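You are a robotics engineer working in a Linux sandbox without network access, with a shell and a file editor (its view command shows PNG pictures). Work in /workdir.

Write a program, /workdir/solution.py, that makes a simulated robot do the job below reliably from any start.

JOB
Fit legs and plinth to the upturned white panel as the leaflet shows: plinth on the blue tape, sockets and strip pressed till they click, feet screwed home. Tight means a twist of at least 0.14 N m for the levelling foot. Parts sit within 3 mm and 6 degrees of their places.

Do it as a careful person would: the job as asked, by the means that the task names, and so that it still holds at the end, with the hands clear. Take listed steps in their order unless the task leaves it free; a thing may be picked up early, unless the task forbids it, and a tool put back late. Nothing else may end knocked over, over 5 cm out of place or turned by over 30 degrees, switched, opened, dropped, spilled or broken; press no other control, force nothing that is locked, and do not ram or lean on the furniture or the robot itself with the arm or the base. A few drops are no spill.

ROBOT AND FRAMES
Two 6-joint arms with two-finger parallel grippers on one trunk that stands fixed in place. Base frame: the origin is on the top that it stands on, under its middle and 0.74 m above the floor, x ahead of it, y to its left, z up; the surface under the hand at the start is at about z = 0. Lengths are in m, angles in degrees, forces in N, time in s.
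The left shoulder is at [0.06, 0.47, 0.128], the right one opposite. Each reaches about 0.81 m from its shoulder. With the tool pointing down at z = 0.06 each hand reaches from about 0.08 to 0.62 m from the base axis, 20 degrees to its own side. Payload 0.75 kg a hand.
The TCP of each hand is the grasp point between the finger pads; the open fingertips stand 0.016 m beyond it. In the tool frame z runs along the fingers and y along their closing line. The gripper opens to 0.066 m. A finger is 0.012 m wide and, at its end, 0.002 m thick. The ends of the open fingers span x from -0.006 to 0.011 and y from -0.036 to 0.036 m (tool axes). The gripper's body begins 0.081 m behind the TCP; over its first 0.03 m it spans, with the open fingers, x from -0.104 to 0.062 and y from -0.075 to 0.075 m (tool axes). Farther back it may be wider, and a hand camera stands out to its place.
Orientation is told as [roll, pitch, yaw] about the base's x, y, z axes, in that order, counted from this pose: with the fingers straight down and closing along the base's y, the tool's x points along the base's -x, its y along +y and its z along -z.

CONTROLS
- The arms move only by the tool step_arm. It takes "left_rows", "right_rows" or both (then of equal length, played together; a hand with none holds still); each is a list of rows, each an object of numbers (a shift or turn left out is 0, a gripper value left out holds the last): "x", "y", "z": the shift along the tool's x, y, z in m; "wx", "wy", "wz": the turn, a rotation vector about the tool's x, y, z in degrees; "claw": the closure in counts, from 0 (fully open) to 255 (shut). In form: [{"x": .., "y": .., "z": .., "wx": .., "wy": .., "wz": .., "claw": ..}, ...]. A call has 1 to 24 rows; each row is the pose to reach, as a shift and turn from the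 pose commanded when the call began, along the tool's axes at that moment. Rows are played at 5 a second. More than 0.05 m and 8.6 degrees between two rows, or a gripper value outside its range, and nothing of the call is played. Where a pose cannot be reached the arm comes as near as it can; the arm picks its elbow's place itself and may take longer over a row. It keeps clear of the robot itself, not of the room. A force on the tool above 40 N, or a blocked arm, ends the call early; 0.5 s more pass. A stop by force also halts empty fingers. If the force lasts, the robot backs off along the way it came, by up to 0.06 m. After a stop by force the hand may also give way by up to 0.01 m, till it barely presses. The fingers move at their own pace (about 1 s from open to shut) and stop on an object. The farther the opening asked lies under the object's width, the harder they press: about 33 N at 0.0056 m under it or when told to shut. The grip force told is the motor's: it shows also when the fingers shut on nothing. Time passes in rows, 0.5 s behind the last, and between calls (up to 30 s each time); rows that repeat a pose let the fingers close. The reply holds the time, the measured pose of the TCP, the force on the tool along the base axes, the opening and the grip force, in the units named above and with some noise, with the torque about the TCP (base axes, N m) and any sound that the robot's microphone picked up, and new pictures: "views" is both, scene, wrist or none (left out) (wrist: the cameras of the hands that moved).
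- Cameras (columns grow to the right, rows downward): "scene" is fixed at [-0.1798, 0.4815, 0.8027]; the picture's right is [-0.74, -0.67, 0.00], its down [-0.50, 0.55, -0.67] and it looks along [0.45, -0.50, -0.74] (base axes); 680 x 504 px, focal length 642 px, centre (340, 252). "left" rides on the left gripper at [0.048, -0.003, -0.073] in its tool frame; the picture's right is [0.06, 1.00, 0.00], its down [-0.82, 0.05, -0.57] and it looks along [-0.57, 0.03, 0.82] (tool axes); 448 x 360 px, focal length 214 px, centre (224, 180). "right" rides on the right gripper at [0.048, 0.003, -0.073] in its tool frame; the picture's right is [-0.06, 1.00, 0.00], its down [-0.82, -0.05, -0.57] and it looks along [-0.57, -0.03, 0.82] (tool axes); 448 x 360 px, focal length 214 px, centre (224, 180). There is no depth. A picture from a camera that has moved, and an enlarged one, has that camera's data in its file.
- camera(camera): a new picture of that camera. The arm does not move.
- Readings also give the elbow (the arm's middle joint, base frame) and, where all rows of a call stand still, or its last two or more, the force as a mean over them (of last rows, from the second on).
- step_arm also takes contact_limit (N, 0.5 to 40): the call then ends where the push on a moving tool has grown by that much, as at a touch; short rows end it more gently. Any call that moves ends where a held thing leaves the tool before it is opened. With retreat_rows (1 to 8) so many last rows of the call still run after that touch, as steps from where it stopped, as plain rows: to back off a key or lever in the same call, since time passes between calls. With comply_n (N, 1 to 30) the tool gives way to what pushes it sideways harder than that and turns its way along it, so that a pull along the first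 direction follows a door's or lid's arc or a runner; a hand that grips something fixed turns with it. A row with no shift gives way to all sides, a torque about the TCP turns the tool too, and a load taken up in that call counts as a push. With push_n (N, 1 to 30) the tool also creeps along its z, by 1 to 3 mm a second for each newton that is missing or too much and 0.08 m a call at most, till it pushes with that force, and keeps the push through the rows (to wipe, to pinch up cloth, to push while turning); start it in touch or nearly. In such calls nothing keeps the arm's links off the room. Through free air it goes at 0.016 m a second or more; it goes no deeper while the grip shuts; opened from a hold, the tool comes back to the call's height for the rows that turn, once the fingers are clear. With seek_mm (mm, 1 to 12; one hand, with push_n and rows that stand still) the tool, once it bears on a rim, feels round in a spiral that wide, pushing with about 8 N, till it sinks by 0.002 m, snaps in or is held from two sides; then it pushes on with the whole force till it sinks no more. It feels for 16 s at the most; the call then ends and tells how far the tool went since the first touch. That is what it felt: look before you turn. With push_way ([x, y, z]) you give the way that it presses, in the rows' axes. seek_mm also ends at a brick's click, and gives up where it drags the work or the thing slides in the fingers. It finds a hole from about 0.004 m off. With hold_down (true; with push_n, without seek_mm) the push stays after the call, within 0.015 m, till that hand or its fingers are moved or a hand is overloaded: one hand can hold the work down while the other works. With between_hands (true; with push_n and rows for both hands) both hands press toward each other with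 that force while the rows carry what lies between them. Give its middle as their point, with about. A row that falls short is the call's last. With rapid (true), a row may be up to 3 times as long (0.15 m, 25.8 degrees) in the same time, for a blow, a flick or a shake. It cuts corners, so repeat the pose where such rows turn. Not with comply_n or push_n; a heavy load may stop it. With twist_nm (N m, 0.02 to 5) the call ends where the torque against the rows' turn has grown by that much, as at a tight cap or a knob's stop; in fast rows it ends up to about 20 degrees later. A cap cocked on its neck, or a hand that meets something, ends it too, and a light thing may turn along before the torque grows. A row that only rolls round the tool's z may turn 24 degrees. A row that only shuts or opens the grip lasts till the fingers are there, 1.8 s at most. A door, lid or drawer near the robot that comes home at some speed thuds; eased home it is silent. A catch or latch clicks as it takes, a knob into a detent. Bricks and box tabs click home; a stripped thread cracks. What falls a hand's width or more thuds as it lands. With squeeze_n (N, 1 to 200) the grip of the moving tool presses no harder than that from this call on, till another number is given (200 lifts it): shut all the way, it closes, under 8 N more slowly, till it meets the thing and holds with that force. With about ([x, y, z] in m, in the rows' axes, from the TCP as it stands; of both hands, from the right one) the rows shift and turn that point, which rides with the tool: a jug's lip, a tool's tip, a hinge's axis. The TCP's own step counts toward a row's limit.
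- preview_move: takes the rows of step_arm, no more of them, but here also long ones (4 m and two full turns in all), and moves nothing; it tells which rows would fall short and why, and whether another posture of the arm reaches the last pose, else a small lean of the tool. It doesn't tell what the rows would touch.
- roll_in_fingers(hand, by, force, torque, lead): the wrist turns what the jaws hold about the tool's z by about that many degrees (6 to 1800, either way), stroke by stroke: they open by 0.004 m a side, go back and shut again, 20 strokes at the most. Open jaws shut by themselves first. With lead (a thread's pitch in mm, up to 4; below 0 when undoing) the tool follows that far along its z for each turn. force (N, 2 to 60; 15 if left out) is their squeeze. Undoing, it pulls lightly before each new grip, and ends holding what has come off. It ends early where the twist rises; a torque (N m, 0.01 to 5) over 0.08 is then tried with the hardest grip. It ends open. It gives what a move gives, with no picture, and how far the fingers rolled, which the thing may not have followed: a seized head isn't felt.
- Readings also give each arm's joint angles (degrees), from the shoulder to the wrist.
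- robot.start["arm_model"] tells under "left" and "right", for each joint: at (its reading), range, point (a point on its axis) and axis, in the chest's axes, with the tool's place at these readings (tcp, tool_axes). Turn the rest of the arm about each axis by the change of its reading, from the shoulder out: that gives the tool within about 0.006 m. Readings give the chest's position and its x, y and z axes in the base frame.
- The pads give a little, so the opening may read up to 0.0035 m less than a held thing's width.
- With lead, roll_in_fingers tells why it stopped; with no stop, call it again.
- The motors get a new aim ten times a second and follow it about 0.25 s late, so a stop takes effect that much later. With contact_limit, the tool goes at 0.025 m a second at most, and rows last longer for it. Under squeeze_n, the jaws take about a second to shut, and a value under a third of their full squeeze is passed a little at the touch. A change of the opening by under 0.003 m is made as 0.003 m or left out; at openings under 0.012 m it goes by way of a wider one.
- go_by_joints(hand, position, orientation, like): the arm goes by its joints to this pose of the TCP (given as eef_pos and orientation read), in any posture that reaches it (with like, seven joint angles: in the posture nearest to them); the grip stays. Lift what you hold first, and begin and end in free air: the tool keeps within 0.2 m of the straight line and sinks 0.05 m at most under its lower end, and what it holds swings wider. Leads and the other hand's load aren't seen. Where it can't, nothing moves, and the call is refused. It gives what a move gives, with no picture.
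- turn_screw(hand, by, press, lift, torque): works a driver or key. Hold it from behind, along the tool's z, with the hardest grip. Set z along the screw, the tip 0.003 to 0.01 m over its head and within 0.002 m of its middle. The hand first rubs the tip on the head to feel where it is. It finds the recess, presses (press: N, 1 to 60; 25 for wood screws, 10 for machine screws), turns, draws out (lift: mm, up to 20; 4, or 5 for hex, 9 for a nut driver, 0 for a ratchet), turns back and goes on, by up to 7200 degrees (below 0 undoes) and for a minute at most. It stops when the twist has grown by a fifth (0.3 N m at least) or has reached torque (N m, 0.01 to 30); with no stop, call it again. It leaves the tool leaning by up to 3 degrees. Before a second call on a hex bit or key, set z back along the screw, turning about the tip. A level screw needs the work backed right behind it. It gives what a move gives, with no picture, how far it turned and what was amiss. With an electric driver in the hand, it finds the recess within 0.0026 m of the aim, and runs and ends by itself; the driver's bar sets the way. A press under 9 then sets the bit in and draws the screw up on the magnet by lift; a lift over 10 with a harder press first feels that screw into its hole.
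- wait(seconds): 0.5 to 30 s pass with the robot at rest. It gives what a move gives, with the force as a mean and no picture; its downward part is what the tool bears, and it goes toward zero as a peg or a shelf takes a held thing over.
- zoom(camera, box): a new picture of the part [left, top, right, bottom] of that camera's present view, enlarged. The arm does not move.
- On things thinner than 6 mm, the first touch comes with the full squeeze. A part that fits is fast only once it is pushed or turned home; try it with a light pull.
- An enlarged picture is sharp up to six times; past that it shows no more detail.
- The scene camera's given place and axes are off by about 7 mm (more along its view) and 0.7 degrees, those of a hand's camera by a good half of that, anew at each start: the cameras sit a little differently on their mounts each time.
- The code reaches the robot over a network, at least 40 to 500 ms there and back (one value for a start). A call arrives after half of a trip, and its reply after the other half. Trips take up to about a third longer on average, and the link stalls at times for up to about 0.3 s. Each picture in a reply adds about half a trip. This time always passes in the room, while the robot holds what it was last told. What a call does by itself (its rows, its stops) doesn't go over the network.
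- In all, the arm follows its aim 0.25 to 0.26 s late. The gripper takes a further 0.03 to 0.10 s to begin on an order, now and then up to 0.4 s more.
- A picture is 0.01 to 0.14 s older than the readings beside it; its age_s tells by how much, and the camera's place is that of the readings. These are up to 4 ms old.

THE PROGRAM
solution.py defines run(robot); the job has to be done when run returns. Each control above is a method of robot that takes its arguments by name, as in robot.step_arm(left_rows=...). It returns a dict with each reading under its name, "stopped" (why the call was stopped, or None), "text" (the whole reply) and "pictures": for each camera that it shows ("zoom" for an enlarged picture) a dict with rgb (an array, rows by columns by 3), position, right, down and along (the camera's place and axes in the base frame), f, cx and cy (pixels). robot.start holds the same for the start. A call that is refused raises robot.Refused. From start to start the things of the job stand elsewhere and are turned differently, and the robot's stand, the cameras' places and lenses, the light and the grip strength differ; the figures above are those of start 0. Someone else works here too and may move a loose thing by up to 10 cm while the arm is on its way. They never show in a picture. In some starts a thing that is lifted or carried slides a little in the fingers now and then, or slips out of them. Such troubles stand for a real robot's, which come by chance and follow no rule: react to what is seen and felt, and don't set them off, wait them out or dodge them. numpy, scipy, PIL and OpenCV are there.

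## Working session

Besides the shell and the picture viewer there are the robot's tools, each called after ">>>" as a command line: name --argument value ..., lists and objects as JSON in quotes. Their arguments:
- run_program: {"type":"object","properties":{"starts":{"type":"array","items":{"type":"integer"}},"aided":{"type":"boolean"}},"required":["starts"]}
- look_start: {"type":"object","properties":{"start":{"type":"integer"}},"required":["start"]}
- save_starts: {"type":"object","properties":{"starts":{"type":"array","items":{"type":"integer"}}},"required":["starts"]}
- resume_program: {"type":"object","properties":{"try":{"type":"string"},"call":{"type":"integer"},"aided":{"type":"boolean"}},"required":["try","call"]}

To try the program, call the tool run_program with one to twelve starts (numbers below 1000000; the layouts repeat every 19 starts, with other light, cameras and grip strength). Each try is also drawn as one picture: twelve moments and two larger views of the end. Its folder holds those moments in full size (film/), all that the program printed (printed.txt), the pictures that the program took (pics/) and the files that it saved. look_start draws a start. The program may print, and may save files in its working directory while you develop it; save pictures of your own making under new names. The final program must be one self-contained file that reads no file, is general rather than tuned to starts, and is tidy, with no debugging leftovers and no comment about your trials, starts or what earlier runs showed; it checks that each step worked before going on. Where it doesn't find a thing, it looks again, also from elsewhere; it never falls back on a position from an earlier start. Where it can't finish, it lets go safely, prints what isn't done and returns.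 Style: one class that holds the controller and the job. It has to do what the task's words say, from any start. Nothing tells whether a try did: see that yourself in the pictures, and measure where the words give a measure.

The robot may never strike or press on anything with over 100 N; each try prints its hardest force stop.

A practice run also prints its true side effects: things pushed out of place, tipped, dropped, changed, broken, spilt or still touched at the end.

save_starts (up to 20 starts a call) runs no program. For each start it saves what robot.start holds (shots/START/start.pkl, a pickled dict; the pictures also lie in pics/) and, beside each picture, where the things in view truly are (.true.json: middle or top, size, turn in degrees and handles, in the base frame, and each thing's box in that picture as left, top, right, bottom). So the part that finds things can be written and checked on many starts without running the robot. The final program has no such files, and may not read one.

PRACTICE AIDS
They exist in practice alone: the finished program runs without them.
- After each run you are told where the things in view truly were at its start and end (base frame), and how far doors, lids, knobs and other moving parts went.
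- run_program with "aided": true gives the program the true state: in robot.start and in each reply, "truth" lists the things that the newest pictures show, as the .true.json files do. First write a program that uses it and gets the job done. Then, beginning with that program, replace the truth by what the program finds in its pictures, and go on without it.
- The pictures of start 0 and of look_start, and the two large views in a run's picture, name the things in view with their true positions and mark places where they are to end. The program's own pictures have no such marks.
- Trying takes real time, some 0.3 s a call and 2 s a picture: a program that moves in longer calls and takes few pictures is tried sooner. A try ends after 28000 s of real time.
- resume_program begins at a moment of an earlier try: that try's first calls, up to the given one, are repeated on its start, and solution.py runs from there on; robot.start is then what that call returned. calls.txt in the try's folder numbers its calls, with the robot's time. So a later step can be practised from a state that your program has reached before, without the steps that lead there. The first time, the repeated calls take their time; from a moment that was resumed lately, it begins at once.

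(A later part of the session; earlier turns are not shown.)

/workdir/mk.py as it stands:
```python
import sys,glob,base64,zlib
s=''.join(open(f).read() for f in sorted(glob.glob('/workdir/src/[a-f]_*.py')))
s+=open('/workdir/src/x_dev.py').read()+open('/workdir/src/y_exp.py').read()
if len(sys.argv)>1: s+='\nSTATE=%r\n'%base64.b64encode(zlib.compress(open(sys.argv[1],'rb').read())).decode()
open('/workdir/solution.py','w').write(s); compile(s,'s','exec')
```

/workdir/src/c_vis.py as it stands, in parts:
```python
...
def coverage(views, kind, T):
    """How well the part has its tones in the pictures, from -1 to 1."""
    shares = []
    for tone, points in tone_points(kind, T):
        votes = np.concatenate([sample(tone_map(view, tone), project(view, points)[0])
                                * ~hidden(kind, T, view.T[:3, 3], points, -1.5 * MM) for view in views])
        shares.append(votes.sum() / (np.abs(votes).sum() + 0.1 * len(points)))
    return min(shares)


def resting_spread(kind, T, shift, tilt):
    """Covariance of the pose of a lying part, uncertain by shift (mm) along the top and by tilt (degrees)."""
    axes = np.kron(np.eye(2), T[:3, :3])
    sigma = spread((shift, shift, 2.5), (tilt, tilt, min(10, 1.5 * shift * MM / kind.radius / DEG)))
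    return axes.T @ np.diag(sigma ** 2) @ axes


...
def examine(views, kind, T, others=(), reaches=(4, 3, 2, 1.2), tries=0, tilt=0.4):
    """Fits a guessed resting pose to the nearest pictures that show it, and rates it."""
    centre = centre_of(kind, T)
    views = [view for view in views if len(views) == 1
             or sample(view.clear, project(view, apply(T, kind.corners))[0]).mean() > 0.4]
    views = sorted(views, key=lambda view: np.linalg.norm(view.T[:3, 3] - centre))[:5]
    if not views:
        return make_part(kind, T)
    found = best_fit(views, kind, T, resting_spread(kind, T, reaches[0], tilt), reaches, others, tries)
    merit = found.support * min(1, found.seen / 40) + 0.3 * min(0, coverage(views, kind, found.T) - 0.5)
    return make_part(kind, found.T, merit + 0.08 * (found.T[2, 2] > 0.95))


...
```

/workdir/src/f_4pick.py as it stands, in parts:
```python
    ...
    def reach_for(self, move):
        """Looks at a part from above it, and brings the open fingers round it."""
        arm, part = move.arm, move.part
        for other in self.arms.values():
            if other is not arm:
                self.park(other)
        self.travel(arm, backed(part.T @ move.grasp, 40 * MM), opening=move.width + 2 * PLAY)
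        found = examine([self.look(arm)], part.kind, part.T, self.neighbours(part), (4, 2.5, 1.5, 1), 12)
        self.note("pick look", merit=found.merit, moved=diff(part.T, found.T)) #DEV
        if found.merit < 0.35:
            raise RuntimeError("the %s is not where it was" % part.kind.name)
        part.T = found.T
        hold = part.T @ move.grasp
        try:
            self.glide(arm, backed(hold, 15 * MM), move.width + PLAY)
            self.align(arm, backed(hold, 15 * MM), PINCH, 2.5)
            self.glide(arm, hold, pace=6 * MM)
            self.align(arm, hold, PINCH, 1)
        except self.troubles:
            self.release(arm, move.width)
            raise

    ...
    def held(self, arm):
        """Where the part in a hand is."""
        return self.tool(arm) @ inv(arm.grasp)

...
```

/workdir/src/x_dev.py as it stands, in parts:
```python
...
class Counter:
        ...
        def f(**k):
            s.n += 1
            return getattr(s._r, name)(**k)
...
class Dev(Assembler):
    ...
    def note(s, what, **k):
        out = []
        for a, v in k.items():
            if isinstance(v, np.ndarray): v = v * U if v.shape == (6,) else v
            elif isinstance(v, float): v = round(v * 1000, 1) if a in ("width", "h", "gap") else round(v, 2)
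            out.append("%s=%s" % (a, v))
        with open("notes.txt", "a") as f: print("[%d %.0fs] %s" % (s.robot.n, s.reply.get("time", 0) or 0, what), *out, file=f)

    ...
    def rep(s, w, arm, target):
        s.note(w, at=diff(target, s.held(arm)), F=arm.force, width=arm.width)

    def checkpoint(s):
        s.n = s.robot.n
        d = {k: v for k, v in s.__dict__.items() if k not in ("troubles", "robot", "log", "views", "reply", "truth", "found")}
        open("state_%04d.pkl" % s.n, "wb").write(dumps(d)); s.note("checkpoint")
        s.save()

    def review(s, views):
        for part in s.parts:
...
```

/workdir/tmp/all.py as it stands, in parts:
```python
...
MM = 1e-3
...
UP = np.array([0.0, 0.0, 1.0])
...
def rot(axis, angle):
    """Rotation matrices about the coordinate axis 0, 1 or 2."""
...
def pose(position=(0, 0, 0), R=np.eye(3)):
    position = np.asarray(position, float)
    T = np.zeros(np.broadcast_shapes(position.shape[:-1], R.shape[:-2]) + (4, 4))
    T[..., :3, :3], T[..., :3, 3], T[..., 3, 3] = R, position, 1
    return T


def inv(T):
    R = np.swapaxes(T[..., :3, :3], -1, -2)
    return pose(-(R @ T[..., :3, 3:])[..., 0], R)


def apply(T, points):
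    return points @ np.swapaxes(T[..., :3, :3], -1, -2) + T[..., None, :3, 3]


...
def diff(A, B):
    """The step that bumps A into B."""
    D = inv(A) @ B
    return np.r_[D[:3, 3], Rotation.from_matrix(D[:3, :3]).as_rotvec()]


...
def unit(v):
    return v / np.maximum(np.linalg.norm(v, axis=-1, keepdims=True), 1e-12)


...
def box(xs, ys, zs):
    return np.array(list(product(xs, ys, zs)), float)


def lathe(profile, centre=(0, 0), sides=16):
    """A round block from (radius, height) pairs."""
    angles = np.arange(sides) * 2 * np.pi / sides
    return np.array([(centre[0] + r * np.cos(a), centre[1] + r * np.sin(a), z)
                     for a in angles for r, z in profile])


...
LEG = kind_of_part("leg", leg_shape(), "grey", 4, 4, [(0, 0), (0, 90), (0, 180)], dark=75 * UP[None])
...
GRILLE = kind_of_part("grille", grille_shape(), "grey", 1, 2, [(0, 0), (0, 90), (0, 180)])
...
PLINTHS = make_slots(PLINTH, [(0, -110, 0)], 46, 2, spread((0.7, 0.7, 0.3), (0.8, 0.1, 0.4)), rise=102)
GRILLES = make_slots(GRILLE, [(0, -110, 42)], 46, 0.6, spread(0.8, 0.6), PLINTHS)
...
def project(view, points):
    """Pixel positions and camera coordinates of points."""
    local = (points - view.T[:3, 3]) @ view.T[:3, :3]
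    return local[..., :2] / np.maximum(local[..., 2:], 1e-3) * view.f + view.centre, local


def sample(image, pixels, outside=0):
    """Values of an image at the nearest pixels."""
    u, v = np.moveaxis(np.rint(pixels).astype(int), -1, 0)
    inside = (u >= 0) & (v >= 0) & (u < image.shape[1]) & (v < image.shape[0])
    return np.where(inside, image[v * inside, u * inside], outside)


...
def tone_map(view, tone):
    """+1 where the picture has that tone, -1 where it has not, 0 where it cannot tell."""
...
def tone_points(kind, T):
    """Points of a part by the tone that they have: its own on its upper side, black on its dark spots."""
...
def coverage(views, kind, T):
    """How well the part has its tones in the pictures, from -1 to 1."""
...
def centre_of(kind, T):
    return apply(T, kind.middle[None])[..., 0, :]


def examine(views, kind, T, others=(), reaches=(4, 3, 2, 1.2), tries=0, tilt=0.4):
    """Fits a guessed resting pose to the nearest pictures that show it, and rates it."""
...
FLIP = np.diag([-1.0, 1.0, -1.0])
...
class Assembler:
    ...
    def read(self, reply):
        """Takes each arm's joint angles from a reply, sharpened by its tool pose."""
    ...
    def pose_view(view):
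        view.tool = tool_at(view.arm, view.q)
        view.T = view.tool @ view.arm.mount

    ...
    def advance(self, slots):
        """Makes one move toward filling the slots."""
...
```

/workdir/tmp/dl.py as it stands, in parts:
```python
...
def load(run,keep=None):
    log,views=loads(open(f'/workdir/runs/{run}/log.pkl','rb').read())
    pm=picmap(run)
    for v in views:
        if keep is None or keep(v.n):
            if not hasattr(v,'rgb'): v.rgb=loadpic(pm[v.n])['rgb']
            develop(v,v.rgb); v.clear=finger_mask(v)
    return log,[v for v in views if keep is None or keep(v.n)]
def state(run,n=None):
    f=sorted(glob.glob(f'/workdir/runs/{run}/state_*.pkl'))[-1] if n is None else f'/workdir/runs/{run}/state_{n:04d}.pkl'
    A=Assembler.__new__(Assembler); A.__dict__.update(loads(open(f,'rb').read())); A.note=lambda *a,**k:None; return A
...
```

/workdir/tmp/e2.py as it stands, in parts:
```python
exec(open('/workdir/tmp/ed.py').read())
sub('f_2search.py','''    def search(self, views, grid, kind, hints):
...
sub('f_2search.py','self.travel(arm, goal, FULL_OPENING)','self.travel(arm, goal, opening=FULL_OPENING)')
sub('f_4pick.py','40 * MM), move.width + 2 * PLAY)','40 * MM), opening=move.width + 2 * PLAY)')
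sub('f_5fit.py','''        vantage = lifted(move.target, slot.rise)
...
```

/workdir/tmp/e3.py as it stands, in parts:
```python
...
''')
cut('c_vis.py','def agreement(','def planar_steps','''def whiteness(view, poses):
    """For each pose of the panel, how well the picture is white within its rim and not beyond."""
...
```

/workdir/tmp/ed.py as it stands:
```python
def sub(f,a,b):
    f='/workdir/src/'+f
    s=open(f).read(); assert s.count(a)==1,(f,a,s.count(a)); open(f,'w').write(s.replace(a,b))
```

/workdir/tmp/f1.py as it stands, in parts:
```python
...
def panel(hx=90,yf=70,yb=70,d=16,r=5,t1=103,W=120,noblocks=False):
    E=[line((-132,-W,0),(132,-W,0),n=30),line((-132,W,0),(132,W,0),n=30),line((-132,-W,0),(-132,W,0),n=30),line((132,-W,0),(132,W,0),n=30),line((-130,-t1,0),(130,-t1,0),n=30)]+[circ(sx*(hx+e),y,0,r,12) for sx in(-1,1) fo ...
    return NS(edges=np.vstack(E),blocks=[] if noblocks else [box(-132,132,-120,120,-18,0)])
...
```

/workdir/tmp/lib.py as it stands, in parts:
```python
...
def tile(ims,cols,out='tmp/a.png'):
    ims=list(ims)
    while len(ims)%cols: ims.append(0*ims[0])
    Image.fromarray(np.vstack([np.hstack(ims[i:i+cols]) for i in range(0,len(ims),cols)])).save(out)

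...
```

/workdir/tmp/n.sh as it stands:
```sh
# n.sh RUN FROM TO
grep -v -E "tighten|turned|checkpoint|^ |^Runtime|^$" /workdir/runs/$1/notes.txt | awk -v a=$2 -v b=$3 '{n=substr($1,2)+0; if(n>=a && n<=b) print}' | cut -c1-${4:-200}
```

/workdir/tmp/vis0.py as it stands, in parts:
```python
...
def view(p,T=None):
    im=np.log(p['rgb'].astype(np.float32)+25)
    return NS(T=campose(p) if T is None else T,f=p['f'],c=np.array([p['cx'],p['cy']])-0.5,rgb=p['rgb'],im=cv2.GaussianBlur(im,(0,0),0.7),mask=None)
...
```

View /workdir/tmp/a.png

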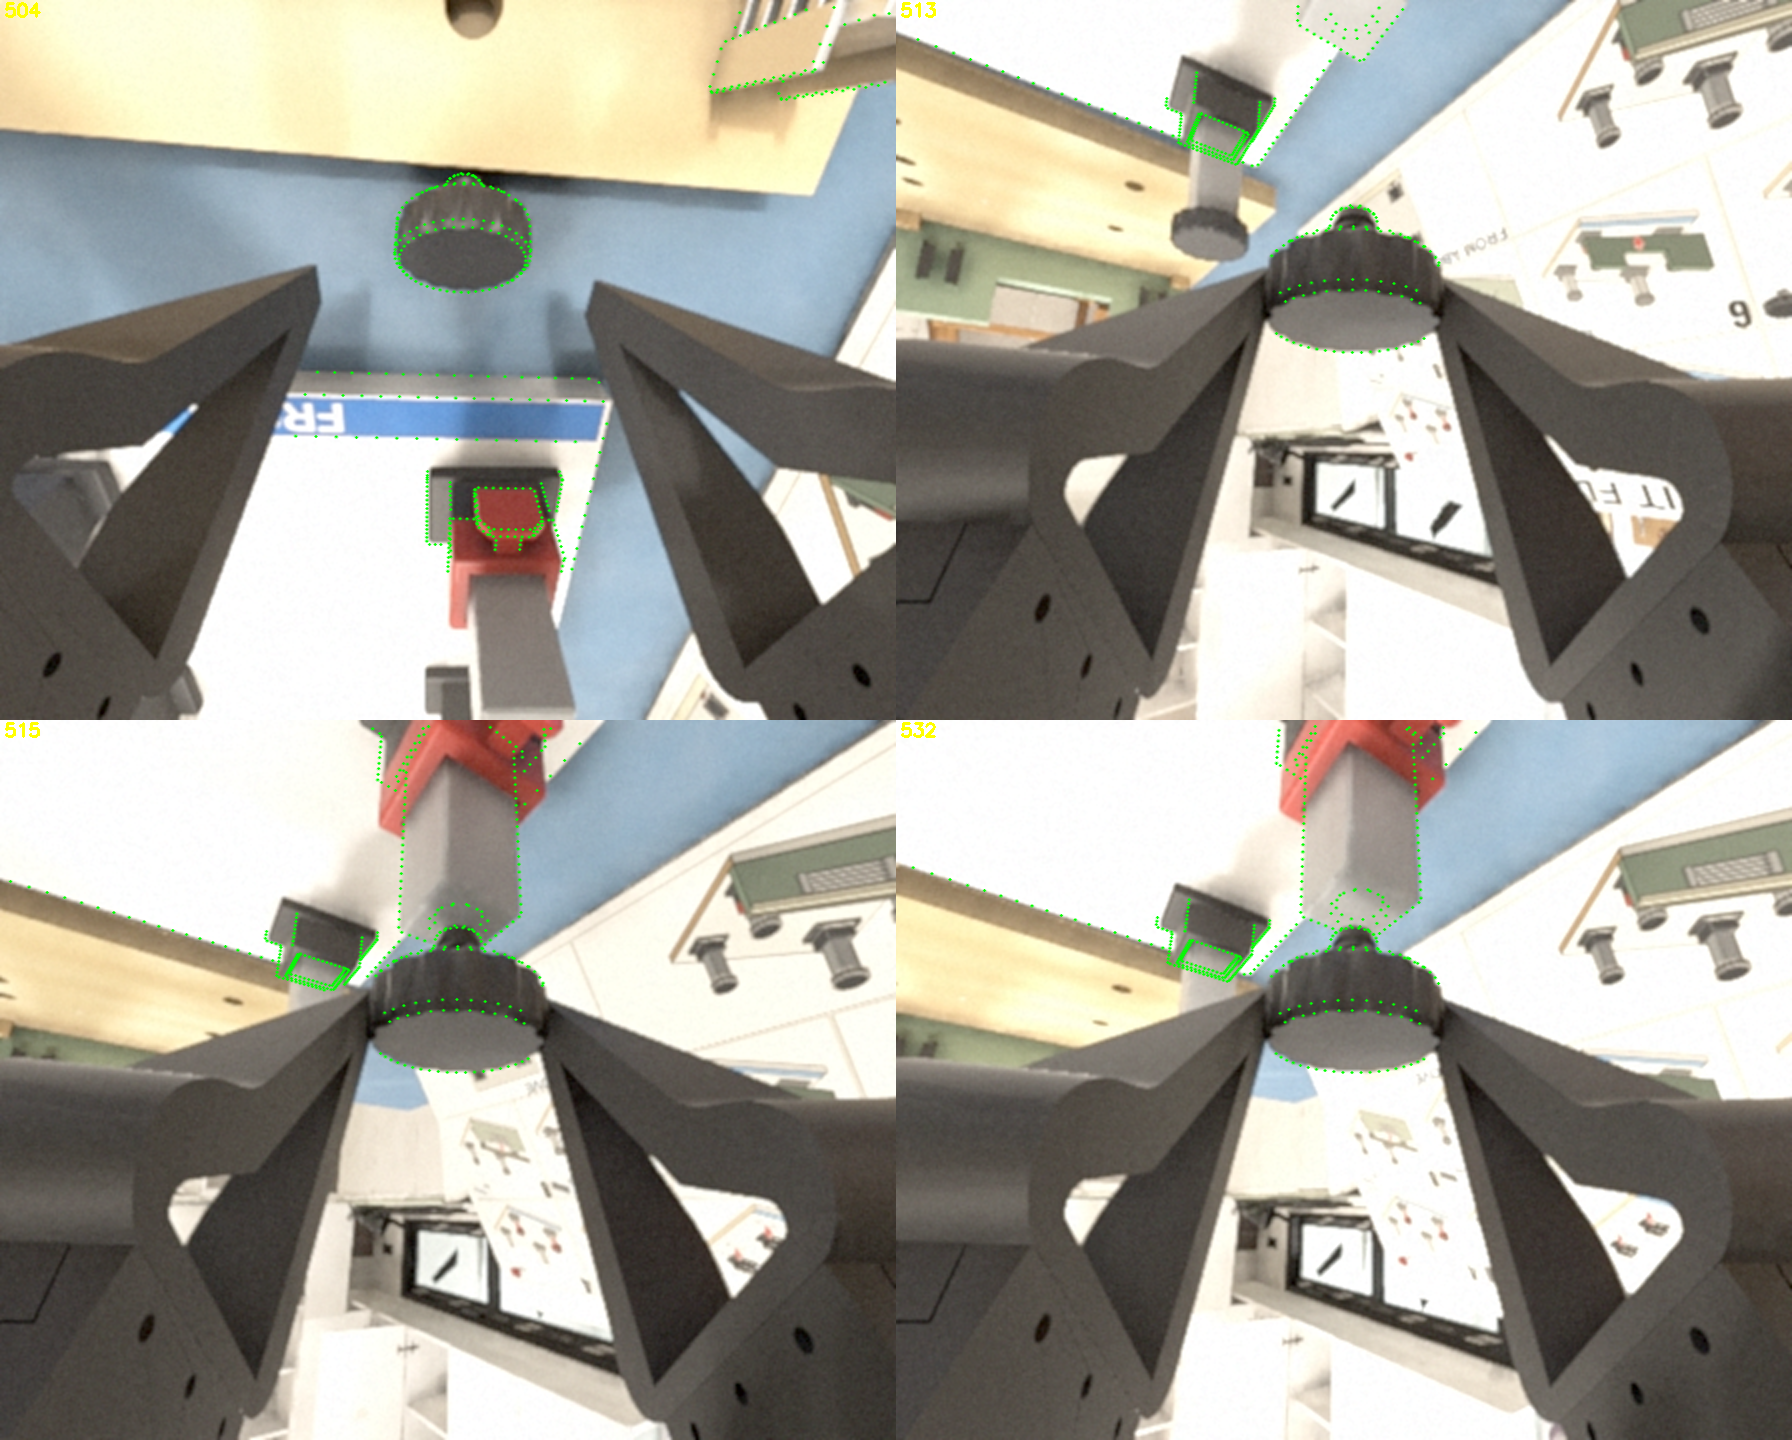

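```bash
cd /workdir; export OMP_NUM_THREADS=1 OPENBLAS_NUM_THREADS=1; tmp/n.sh 027_start20 84 305 150 | grep -A40 "MOVE leg" | grep -E "MOVE|pick look|sits|grasp"; grep -h "MOVE leg" runs/024_start1/notes.txt | cut -c1-150;  cat > tmp/t19.py <<'E'
exec(open('tmp/dl.py').read())
np.set_printoptions(precision=2,suppress=True,linewidth=200)
run='027_start20'; A=state(run,84); log,views=load(run,lambda n:n<=84)
for v in views: v.arm=A.arms[v.arm.name]; A.pose_view(v)
flip=pose((0,0,75*MM),rot(0,np.pi)); ims=[]
for p in A.parts:
    if p.kind is LEG:
        print(p.T[:3,3]*1000,p.T[2,2],p.merit)
        for T in (p.T,p.T@flip):
            e=examine(views,LEG,T); c=centre_of(LEG,T)
            vs=sorted([v for v in views if sample(v.clear,project(v,apply(T,LEG.corners))[0]).mean()>0.4],key=lambda v:np.linalg.norm(v.T[:3,3]-c))[:5]
            print('   ',e.merit,coverage(vs,LEG,e.T),[(tone,[int(sample(tone_map(v,tone),project(v,pts)[0]).sum()) for v in vs],len(pts)) for tone,pts in tone_points(LEG,e.T)])
        for v in vs:
            u=project(v,c[None]+[0,0,0.03])[0][0].astype(int); im=np.pad(v.rgb,((50,50),(50,50),(0,0)))[u[1]+10:u[1]+90,u[0]+10:u[0]+90]; ims.append(cv2.resize(im,None,fx=3,fy=3,interpolation=cv2.INTER_CUBIC))
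tile(ims,5)
E
python3 tmp/t19.py
```

```text
[175 0s] MOVE leg cost=0.59 arm=right at=[ 302.6 -240.2   22.1] to=[ 219.8 -125.3   26. ] stop=False
[177 0s] pick look merit=0.74 moved=[ 0.3 -0.1  0.   0.1  0.3  0.2]
[184 0s] grasp firm=0.93 n=82 d=[ 0.3  0.3 -0.5  0.2  0.  -0.2] slid=0.92 e=[ 1.   0.4 -1.4  0.4 -1.2  0.1]
[186 0s] grasp firm=0.93 n=81 d=[-0.2  0.3 -0.   0.1 -0.  -0.1] slid=0.93 e=[-0.1  0.3 -0.1  0.2 -0.1 -0.1]
[193 0s] sits support=0.89 n=74 off=[ 0.   0.   0.   0.5  0.2 -0.1]
[193 0s] MOVE leg cost=0.78 arm=left at=[301.3 185.4  21.5] to=[215.3  14.5  26. ] stop=False
[196 0s] pick look merit=0.94 moved=[ 0.3 -0.7 -1.1  0.3  0.   2.5]
[203 0s] grasp firm=0.87 n=78 d=[-0.  -0.1 -0.4 -0.  -0.1 -0. ] slid=0.88 e=[ 0.7 -0.2 -1.3  0.  -0.7  0.1]
[205 0s] grasp firm=0.87 n=77 d=[-0.4 -0.   0.1  0.1 -0.1  0. ] slid=0.9 e=[-1.  -0.   1.   0.3  0.1  0. ]
[212 0s] sits support=0.78 n=68 off=[-0.  -0.  -0.2 -0.1 -0.4 -0. ]
[212 0s] MOVE leg cost=0.93 arm=right at=[ 299.6 -324.    21.6] to=[ 398.9 -120.3   26. ] stop=False
[215 0s] pick look merit=0.93 moved=[ 0.3 -0.3  0.6  0.3 -0.  -2.1]
[222 0s] grasp firm=0.83 n=82 d=[ 0.3 -0.7 -0.1 -0.2  0.   0.1] slid=0.83 e=[ 0.5 -0.7 -0.3 -0.3 -0.1  0.1]
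[224 0s] grasp firm=0.83 n=83 d=[ 0.1 -0.6 -0.  -0.   0.  -0. ] slid=0.85 e=[ 0.4 -0.7 -0.3 -0.2 -0.2 -0. ]
[230 0s] sits support=0.88 n=75 off=[ 0.1 -0.  -0.   0.2 -0.2 -0.2]
[230 0s] MOVE leg cost=26.21 arm=left at=[302.7 269.5  96.2] to=[303.4  64.6  29.9] stop=True
[234 0s] pick look merit=0.93 moved=[ 0.1 -0.2 -1.3 -0.  -0.2  1.6]
[242 0s] grasp firm=0.59 n=60 d=[ 1.3  0.   0.4 -0.  -0.   0.1] slid=0.6 e=[ 2.2  0.   1.1 -0.   0.2  0. ]
[247 516s] MOVE leg cost=10.02 arm=right at=[303.5  64.8  29.9] to=[394.9  20.   26. ] stop=False
[252 0s] pick look merit=0.62 moved=[-0.8 -0.1  0.5  0.  -0.4  0. ]
[259 0s] grasp firm=0.96 n=59 d=[ 1.5 -0.4  0.2  0.1  0.  -0.5] slid=0.96 e=[ 1.4 -0.3  0.4  0.1  0.3 -0.6]
[261 0s] grasp firm=0.93 n=60 d=[ 1.5 -0.4  0.2  0.   0.  -0.3] slid=0.94 e=[ 1.4 -0.4  0.5  0.   0.3 -0.4]
[270 0s] sits support=0.68 n=74 off=[ 0.2 -0.1 -0.4  0.4  0.9 -0.2]
[270 0s] MOVE collar cost=2.02 arm=right at=[ 452.5 -245.3   22.3] to=[214.4  14.3  46. ] stop=False
[273 0s] pick look merit=0.9 moved=[-0.1 -0.3  0.2 -0.   0.  -0.3]
[279 0s] grasp firm=0.87 n=164 d=[-1.2 -0.3 -0.4  0.   0.   0.1] slid=0.86 e=[-1.3 -0.3 -0.4  0.1 -0.   0.1]
[281 0s] grasp firm=0.87 n=164 d=[-1.3 -0.3 -0.3 -0.   0.   0.1] slid=0.86 e=[-1.3 -0.3 -0.4 -0.   0.1  0. ]
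[288 0s] sits support=0.99 n=37 off=[-0.1 -1.1 -0.1  0.2  0.1  0.1]
[288 0s] MOVE collar cost=4.32 arm=right at=[ 449.5 -329.3   22.8] to=[394.9  20.   46. ] stop=False
[291 0s] pick look merit=0.86 moved=[ 0.2  0.3 -0.5 -0.  -0.   0.1]
[297 0s] grasp firm=0.94 n=147 d=[ 0.4 -0.6  0.  -0.  -0.  -0.1] slid=0.93 e=[ 0.4 -0.6  0.  -0.  -0.6 -0.1]
[299 0s] grasp firm=0.92 n=147 d=[ 0.4 -0.5  0.  -0.  -0.  -0.3] slid=0.93 e=[ 0.4 -0.5  0.  -0.2  0.6 -0.3]
[198 0s] MOVE leg cost=0.59 arm=right at=[ 303.1 -239.8   22. ] to=[ 219.9 -125.2   26. ] stop=False
[217 0s] MOVE leg cost=0.8 arm=left at=[302.2 186.1  21.6] to=[215.1  11.7  26. ] stop=False
[235 0s] MOVE leg cost=0.92 arm=right at=[ 299.8 -324.1   21.3] to=[ 399.1 -122.6   26. ] stop=False
[254 0s] MOVE leg cost=1.34 arm=left at=[302.9 270.3  21.7] to=[394.9  17.   26. ] stop=False
[ 299.59 -324.03   21.64] 0.9999936095932241 0.8362186644230842
    0.8341038404524822 0.9121245828698553 [('grey', [19, 19, 12, 17, 17], 19), ('black', [1, 1, 1, 1, 1], 1)]
    0.7186024566302398 0.23711340206185566 [('grey', [12, 12, 0, 12, 12], 40)]
[301.27 185.38  21.55] 0.9999898272472937 0.7950284005740197
    0.7901584214782992 0.9777777777777777 [('grey', [15, 12, 15, 10, 15], 15), ('black', [1, 1, 1, 1, 1], 1)]
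    0.7585893819762831 0.5408163265306123 [('grey', [26, 29, 22, 15, 14], 40)]
[ 302.65 -240.17   22.06] 0.9999617309471196 0.7871102453929278
    0.7833539723374012 0.8730158730158731 [('grey', [11, 14, 14, 14, 14], 16), ('black', [1, 1, 1, 1, 1], 1)]
    0.6821080655123872 0.29896907216494845 [('grey', [5, 12, 18, 12, 12], 40)]
[302.72 269.54  96.15] -0.9999737626740005 0.5930967523121603
    0.5941791843840716 0.6615384615384615 [('grey', [22, 36, 24, 18, 36], 40)]
    0.5639381168892622 0.19607843137254904 [('grey', [19, 17, 19, 15, 19], 19), ('black', [1, -1, 1, 1, -1], 1)]
```

View /workdir/tmp/a.png

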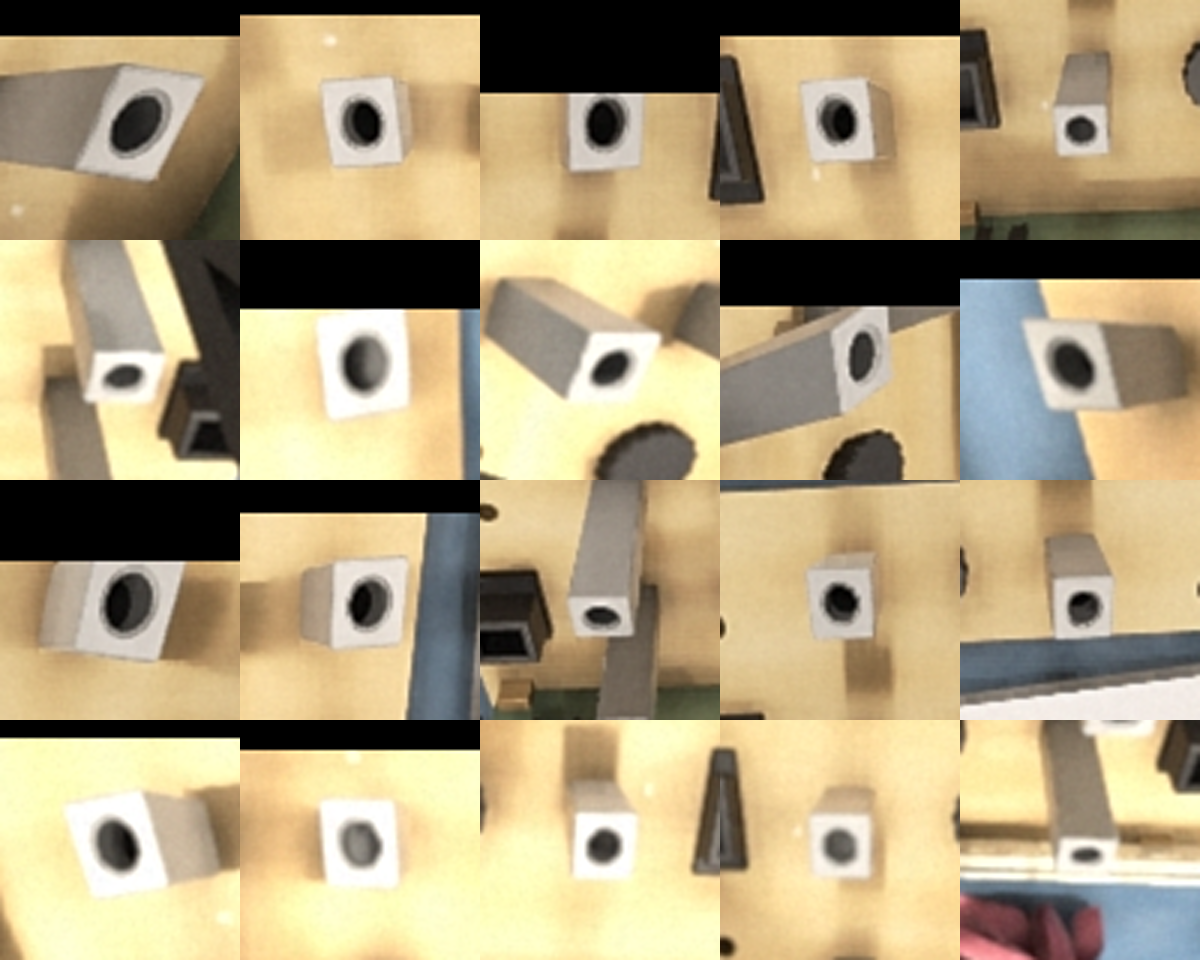

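```bash
cd /workdir; export OMP_NUM_THREADS=1 OPENBLAS_NUM_THREADS=1; cat > tmp/t20.py <<'E'
exec(open('tmp/dl.py').read())
np.set_printoptions(precision=2,suppress=True,linewidth=200)
def ratio(view,T):
    eye=apply(inv(T),view.T[None,:3,3])[0]-75*MM*UP
    pix=project(view,apply(T,np.vstack([lathe([(3,75)],sides=4),box((-8.5,8.5),(-8.5,8.5),(75,))])*MM))[0]
    if unit(eye)[2]<0.4 or np.linalg.norm(eye)>0.3 or not sample(view.clear,pix).all(): return None
    lv=sample(view.smooth.mean(2),pix); return lv[:4].min()/np.median(lv[4:])
for r in sorted(glob.glob('runs/02[457]_*'))[int(sys.argv[1])::2]:
    run=r[5:]
    ns=[int(f[-8:-4]) for f in sorted(glob.glob(r+'/state_*.pkl'))]
    txt=open(r+'/notes.txt').read().split('\n'); ins=[]; k=None
    for l in txt:
        if 'MOVE' in l: k=l.split()[3]
        if '] sits' in l and k=='leg': ins.append(int(l.split()[0][1:]))
    n0=next((n for n in ns if state(run,n).parts),None)
    if n0 is None or run=='025_start13': continue
    A=state(run,n0); log,views=load(run,lambda n:n0-84<n<=n0 or n in ins); del log
    sv=[v for v in views if v.n<=n0]
    for v in sv: v.arm=A.arms[v.arm.name]; A.pose_view(v)
    out=[]
    for p in A.parts:
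        if p.kind is LEG:
            T=p.T if p.T[2,2]>-0.5 else p.T@pose((0,0,75*MM),rot(0,np.pi))
            x=[x for x in (ratio(v,T) for v in sv) if x is not None]; out.append('%d:%.2f/%.2f'%(len(x),np.median(x),max(x)) if x else 'none z=%.1f'%T[2,2])
    x=[ratio(v,v.items[-1][1]) for v in views if v.n in ins]
    print(run,*out,'| inspect',[None if a is None else round(float(a),2) for a in x],flush=True)
E
(python3 tmp/t20.py 0 > tmp/r1.txt 2>&1 & python3 tmp/t20.py 1 > tmp/r2.txt 2>&1; wait); sort tmp/r1.txt tmp/r2.txt
```

```text
024_start0 2:0.08/0.12 4:0.14/0.18 4:0.11/0.23 4:0.11/0.12 | inspect [0.06, 0.06, 0.08, 0.22]
024_start1 4:0.10/0.24 5:0.12/0.25 5:0.07/0.14 5:0.27/0.34 | inspect [0.12, 0.05, 0.08, 0.17]
024_start10 4:0.06/0.24 4:0.11/0.13 2:0.10/0.15 5:0.10/0.16 | inspect [0.11, 0.08, 0.13, 0.24]
024_start17 6:0.17/0.26 3:0.04/0.19 6:0.18/0.25 4:0.03/0.17 | inspect [0.09, 0.17, 0.02, 0.09]
024_start3 5:0.21/0.27 5:0.23/0.26 5:0.05/0.24 5:0.03/0.24 | inspect [0.14, 0.07, 0.14, 0.06]
024_start5 5:0.21/0.23 5:0.10/0.19 4:0.26/0.34 4:0.06/0.14 | inspect [0.1, 0.07, 0.13, 0.28]
024_start6 5:0.19/0.27 4:0.20/0.26 5:0.07/0.15 4:0.10/0.17 | inspect [0.09, 0.06, 0.18, 0.07]
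024_start7 5:0.21/0.25 4:0.24/0.33 5:0.15/0.24 3:0.04/0.21 | inspect [0.1, 0.17, 0.14, 0.05]
024_start8 6:0.12/0.26 4:0.06/0.12 4:0.21/0.25 5:0.04/0.23 | inspect [0.11, 0.06, 0.06, 0.23]
024_start9 4:0.17/0.24 4:0.25/0.35 5:0.04/0.21 5:0.04/0.23 | inspect [0.19, 0.09, 0.11, 0.28]
025_start12 5:0.18/0.24 5:0.07/0.20 5:0.16/0.29 4:0.05/0.13 | inspect [0.16, 0.11, 0.06, 0.13]
025_start14 4:0.13/0.18 4:0.05/0.16 5:0.04/0.16 4:0.21/0.28 | inspect [0.07, 0.06, 0.23, 0.04]
025_start16 4:0.22/0.23 4:0.20/0.25 4:0.09/0.19 5:0.11/0.18 | inspect [0.06, 0.12, 0.22, 0.05]
025_start18 5:0.14/0.25 5:0.18/0.31 5:0.11/0.16 5:0.05/0.17 | inspect [0.05, 0.06, 0.24, 0.03]
025_start19 2:0.08/0.13 4:0.09/0.21 4:0.12/0.14 4:0.11/0.14 | inspect [0.16, 0.09, 0.13, 0.25]
025_start21 6:0.11/0.20 5:0.22/0.27 4:0.14/0.20 4:0.06/0.15 | inspect [0.1, 0.11, 0.06, 0.23]
025_start26 6:0.18/0.25 5:0.04/0.20 4:0.10/0.16 5:0.21/0.28 | inspect [0.15, 0.14, 0.11, 0.04]
025_start29 4:0.12/0.12 4:0.09/0.17 5:0.05/0.18 3:0.13/0.16 | inspect [0.17, 0.01, 0.04, 0.26]
025_start34 6:0.15/0.28 5:0.12/0.18 4:0.10/0.20 5:0.25/0.31 | inspect [0.15, 0.12, 0.09, 0.07]
027_start20 5:0.13/0.20 4:0.14/0.23 5:0.09/0.16 5:0.30/0.38 | inspect [0.14, 0.17, 0.09, None]
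027_start22 4:0.21/0.25 5:0.04/0.24 5:0.04/0.18 4:0.21/0.26 | inspect [0.19, 0.04, 0.06, 0.14]
027_start23 5:0.16/0.28 5:0.04/0.19 5:0.14/0.20 4:0.20/0.24 | inspect [0.14, 0.08, 0.03, 0.16]
027_start24 5:0.17/0.25 4:0.24/0.28 5:0.07/0.18 4:0.05/0.15 | inspect [0.04, 0.03, 0.01, 0.24]
027_start25 4:0.22/0.27 5:0.12/0.14 5:0.07/0.16 4:0.22/0.28 | inspect [0.17, 0.1, 0.19, 0.06]
027_start27 5:0.18/0.24 6:0.15/0.27 5:0.05/0.20 4:0.05/0.11 | inspect [0.09, 0.03, 0.25, 0.04]
027_start28 3:0.17/0.18 4:0.24/0.29 4:0.13/0.25 5:0.06/0.19 | inspect [0.16, 0.09, 0.08, 0.26]
027_start30 4:0.12/0.23 5:0.11/0.18 4:0.07/0.18 5:0.15/0.30 | inspect [0.08, 0.28, 0.03, 0.1]
027_start32 5:0.12/0.25 5:0.11/0.16 5:0.05/0.17 5:0.24/0.30 | inspect [0.07, 0.11, 0.06, 0.28]
027_start36 4:0.17/0.24 6:0.19/0.25 4:0.11/0.22 4:0.07/0.11 | inspect [0.12, 0.11, 0.03, 0.09]
```

```bash
cd /workdir; export OMP_NUM_THREADS=1 OPENBLAS_NUM_THREADS=1; cat > tmp/e1.py <<'E'
exec(open('tmp/ed.py').read())
sub('c_vis.py','''    for tone, points in tone_points(kind, T):
        votes = np''','''    for tone, points in tone_points(kind, T)[:1 if kind is LEG else 2]:
        votes = np''')
sub('c_vis.py','''def resting_spread(''','''def hole_votes(views, T):
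    """How many pictures show a hole darker than its rim in the top of a leg at T, less those that show none."""
    points = apply(T, np.vstack([lathe([(3, 75)], sides=4), box((-8.5, 8.5), (-8.5, 8.5), (75,))]) * MM)
    votes = 0
    for view in views:
        pixels = project(view, points)[0]
        if unit(view.T[:3, 3] - points[0]) @ T[:3, 2] > 0.4 and sample(view.clear, pixels).all():
            levels = sample(view.smooth[..., 1], pixels)
            votes += 1 if levels[:4].min() < 0.65 * np.median(levels[4:]) else -1
    return votes


def resting_spread(''')
sub('c_vis.py','''reaches, others, tries)
    merit =''','''reaches, others, tries)
    if kind is LEG:
        found.T = max((found.T, found.T @ pose(75 * MM * UP, FLIP)), key=lambda end: hole_votes(views, end))
    merit =''')
sub('f_4pick.py','''        if found.merit < 0.35:
''','''        if found.merit < 0.35 or found.T[:3, 2] @ part.T[:3, 2] < 0:
''')
sub('x_dev.py','''        s.note(w, at=diff(target, s.held(arm)), F=arm.force, width=arm.width)
''','''        s.note(w, at=diff(target, s.held(arm)), F=arm.force, width=arm.width)
        if getattr(s, "spy", False) and arm.load.kind is GRILLE:
            t = {x["name"]: x for x in s.robot.camera(camera="scene").get("truth") or []}
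            g, p = t.get("vent grille"), t.get("notched green plinth")
            if g and p:
                s.note("   true", rel=((np.array(g["centre"]) - p["centre"]) @ s.panel[:3, :3] + [0, 3.75e-3, -20.5e-3]) * 1000,
                       mine=((s.held(arm) - s.panel @ GRILLES[0].place)[:3, 3] + 22.5e-3 * (s.held(arm)[:3, 2] - UP)) @ s.panel[:3, :3] * 1000,
                       plinth=(np.array(p["centre"]) - (s.panel @ PLINTHS[0].place)[:3, 3]) @ s.panel[:3, :3] * 1000 - [0, 3.75, 44], g={k: v for k, v in g.items() if k not in ("name", "centre", "box")}, p=p.get("turn", p.get("yaw")))
''')
E
python3 tmp/e1.py; cat > src/y_exp.py <<'E'


def experiment(s):
    s.spy = True
    s.advance(GRILLES)
E
python3 mk.py runs/027_start36/state_0608.pkl; python3 -c "
import json,glob
f=glob.glob('shots/*/pics/*scene.true.json')[0]; d=json.load(open(f)); print([t for t in (d if isinstance(d,list) else d['things']) if 'grille' in t['name']])"
```

```text
[{'name': 'vent grille', 'centre': [0.455, 0.21, 0.045], 'size': [0.112, 0.021, 0.045], 'yaw': -89.0, 'tilt': 0, 'foot_top_z': [0.022, 0.067], 'box': [219, 279, 253, 325]}]
```

>>> resume_program --try "027_start36" --call 608 --aided true

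```text
start 36: the program ran to its end; ended at 1248 s after 38 calls; force stops 0; side effects: none; picture: runs/028_start36/film.png
truly, at the start (base frame, m): slim unit floor panel middle [0.348, -0.088, 0.009], turned -92.0 degrees; square leg middle [0.318, 0.125, 0.06], turned -90.0 degrees; square leg middle [0.315, -0.282, 0.06], turned -90.0 degrees; square leg middle [0.318, 0.209, 0.06], turned -90.0 degrees; square leg middle [0.315, -0.366, 0.06], turned -90.0 degrees; red plinth collar middle [0.458, -0.282, 0.031], turned -90.0 degrees; red plinth collar middle [0.458, -0.366, 0.031], turned -90.0 degrees; notched green plinth middle [0.35, -0.456, 0.066], turned 0.0 degrees; vent grille middle [0.463, 0.167, 0.045], turned -90.0 degrees; leg socket middle [0.248, 0.125, 0.031], turned -90.0 degrees; levelling foot middle [0.388, 0.125, 0.021], turned -90.0 degrees; leg socket middle [0.245, -0.282, 0.031], turned -90.0 degrees; levelling foot middle [0.385, -0.282, 0.021], turned -90.0 degrees; leg socket middle [0.27, 0.363, 0.024], turned 96.0 degrees; levelling foot middle [0.388, 0.209, 0.021], turned -90.0 degrees; leg socket middle [0.177, -0.375, 0.019], turned -115.0 degrees
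truly, at the end (base frame, m): slim unit floor panel middle [0.344, -0.088, 0.009], turned -92.0 degrees; square leg middle [0.417, 0.0, 0.064], turned 178.0 degrees; square leg middle [0.412, -0.18, 0.064], turned -93.0 degrees; red plinth collar middle [0.265, -0.175, 0.055], turned -94.0 degrees; notched green plinth middle [0.237, -0.082, 0.062], turned -92.0 degrees; vent grille middle [0.235, -0.078, 0.104], turned -92.0 degrees; leg socket middle [0.272, -0.176, 0.027], turned -92.0 degrees; levelling foot middle [0.412, -0.18, 0.1], turned -78.0 degrees; leg socket middle [0.417, 0.0, 0.027], turned -92.0 degrees; levelling foot middle [0.417, 0.0, 0.101], turned 36.0 degrees; leg socket middle [0.412, -0.18, 0.027], turned -93.0 degrees; levelling foot middle [0.271, -0.175, 0.1], turned -83.0 degrees; plinth sealing strip middle [0.353, 0.303, 0.041], turned 0.0 degrees; right leg parts board middle [0.35, -0.37, 0.018], turned -90.0 degrees; left leg parts board middle [0.353, 0.213, 0.02], turned -90.0 degrees; leaflet middle [0.61, -0.058, 0.133], turned -90.0 degrees
Traceback (most recent call last):
  File "solution.py", line 1877, in run
    experiment(s)
    ~~~~~~~~~~^^^
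  File "solution.py", line 1885, in experiment
    s.advance(GRILLES)
    ~~~~~~~~~^^^^^^^^^
  File "solution.py", line 1674, in advance
    self.install(move)
    ~~~~~~~~~~~~^^^^^^
  File "solution.py", line 1652, in install
    raise RuntimeError("the %s does not go home" % part.kind.name)
RuntimeError: the grille does not go home
```

```bash
cd /workdir; cut -c1-260 runs/028_start36/notes.txt
```

```text
[608 1180s] MOVE grille cost=2.4 arm=left at=[470.9 163.2  22. ] to=[240.1 -86.3  60. ] stop=False
[612 0s] pick look merit=0.91 moved=[-0.1 -1.1 -0.7  0.1  0.2 -0. ]
[616 1200s] gripped width=14.9 miss=[ 0.5 -0.1  0.3  0.2 -0.1  0.1]
[619 0s] grasp firm=0.87 n=78 d=[ 0.2  0.1  0.  -0.   0.1  0. ] slid=0.87 e=[ 3.4  0.1 -1.9 -0.  -0.5  0.1]
[619 0s] panel support=0.62 n=136 off=[-0.1 -0.5 -0.1  0.   0.  -0.4]
[619 0s] host support=0.77 n=13 off=[-0.5  0.1 -0.2 -0.2  0.  -0.1]
[628 1222s] align miss=0.65 nudges=8
[628 1222s] hover at=[ 0.1 -0.4 53.1  0.4  0.6 -0.1] F=[-1.   2.4 -1.4] width=14.9
[629 1222s]    true rel=[-1.9  1.7 53.5] mine=[-0.8  0.7 52.9] plinth=[-0.4 -5.5  0. ] g={'size': [0.112, 0.021, 0.045], 'yaw': -92.0, 'tilt': 1, 'foot_top_z': [0.113, 0.159]} p=-92.0
[630 1225s] sunk at=[ 0.5 -0.4 44.7  0.7 -0.2 -0.1] F=[ 0.4 -0.6 -0.6] width=14.9
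[631 1225s]    true rel=[-1.9  1.7 45.5] mine=[-0.9  0.8 44.5] plinth=[-0.4 -5.5  0. ] g={'size': [0.112, 0.021, 0.045], 'yaw': -92.0, 'tilt': 1, 'foot_top_z': [0.104, 0.152]} p=-92.0
[632 1228s] sunk at=[ 0.  -0.5 43.1  0.8 -0.2 -0.1] F=[ 4.2 -9.7  7. ] width=14.9
[633 1228s]    true rel=[-1.9  1.7 43.5] mine=[-0.4  0.9 42.9] plinth=[-0.4 -5.5  0. ] g={'size': [0.112, 0.021, 0.045], 'yaw': -92.0, 'tilt': 3, 'foot_top_z': [0.101, 0.152]} p=-92.0
[635 0s] grasp firm=0.68 n=82 d=[ 1.  -0.1  0.2  0.  -0.1  0.2] slid=0.88 e=[ 4.   0.1 -1.7 -0.  -3.5 -0. ]
[635 0s] panel support=0.72 n=70 off=[-0.1  0.1 -0.4 -0.   0.  -0. ]
[635 0s] host support=0.96 n=4 off=[-0.5  0.1 -0.2 -0.2  0.  -0.1]
[639 1236s] align miss=0.19 nudges=4
[639 1236s] hover at=[ 1.7  0.8 22.4  0.7 -2.2 -0. ] F=[ 3.5 -8.   2.9] width=14.9
[640 1236s]    true rel=[-6.9  1.4 26.5] mine=[-1.3 -0.4 22.2] plinth=[-3.2 -6.7  0. ] g={'size': [0.112, 0.021, 0.045], 'yaw': -93.0, 'tilt': 28, 'foot_top_z': [0.063, 0.155]} p=-92.0
[641 1240s] sunk at=[ 1.6 -0.6 42.  -0.1 -0.6 -0.1] F=[-0.7 -0.6 -1.3] width=14.9
[642 1240s]    true rel=[-7.9  2.4 46.5] mine=[-1.9  0.6 41.9] plinth=[-3.2 -6.7  0. ] g={'size': [0.112, 0.021, 0.045], 'yaw': -92.0, 'tilt': 26, 'foot_top_z': [0.084, 0.173]} p=-92.0
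[643 1244s] down at=[-4.5 -0.1 17.2 -0.4  2.2  0. ] F=[ 1.9 -5.2 14.2] width=14.9
[644 1244s]    true rel=[-3.9  0.6 21.5] mine=[ 3.2  0.  17. ] plinth=[-3.3 -5.7  0. ] g={'size': [0.112, 0.021, 0.045], 'yaw': -93.0, 'tilt': 32, 'foot_top_z': [0.056, 0.153]} p=-92.0
```

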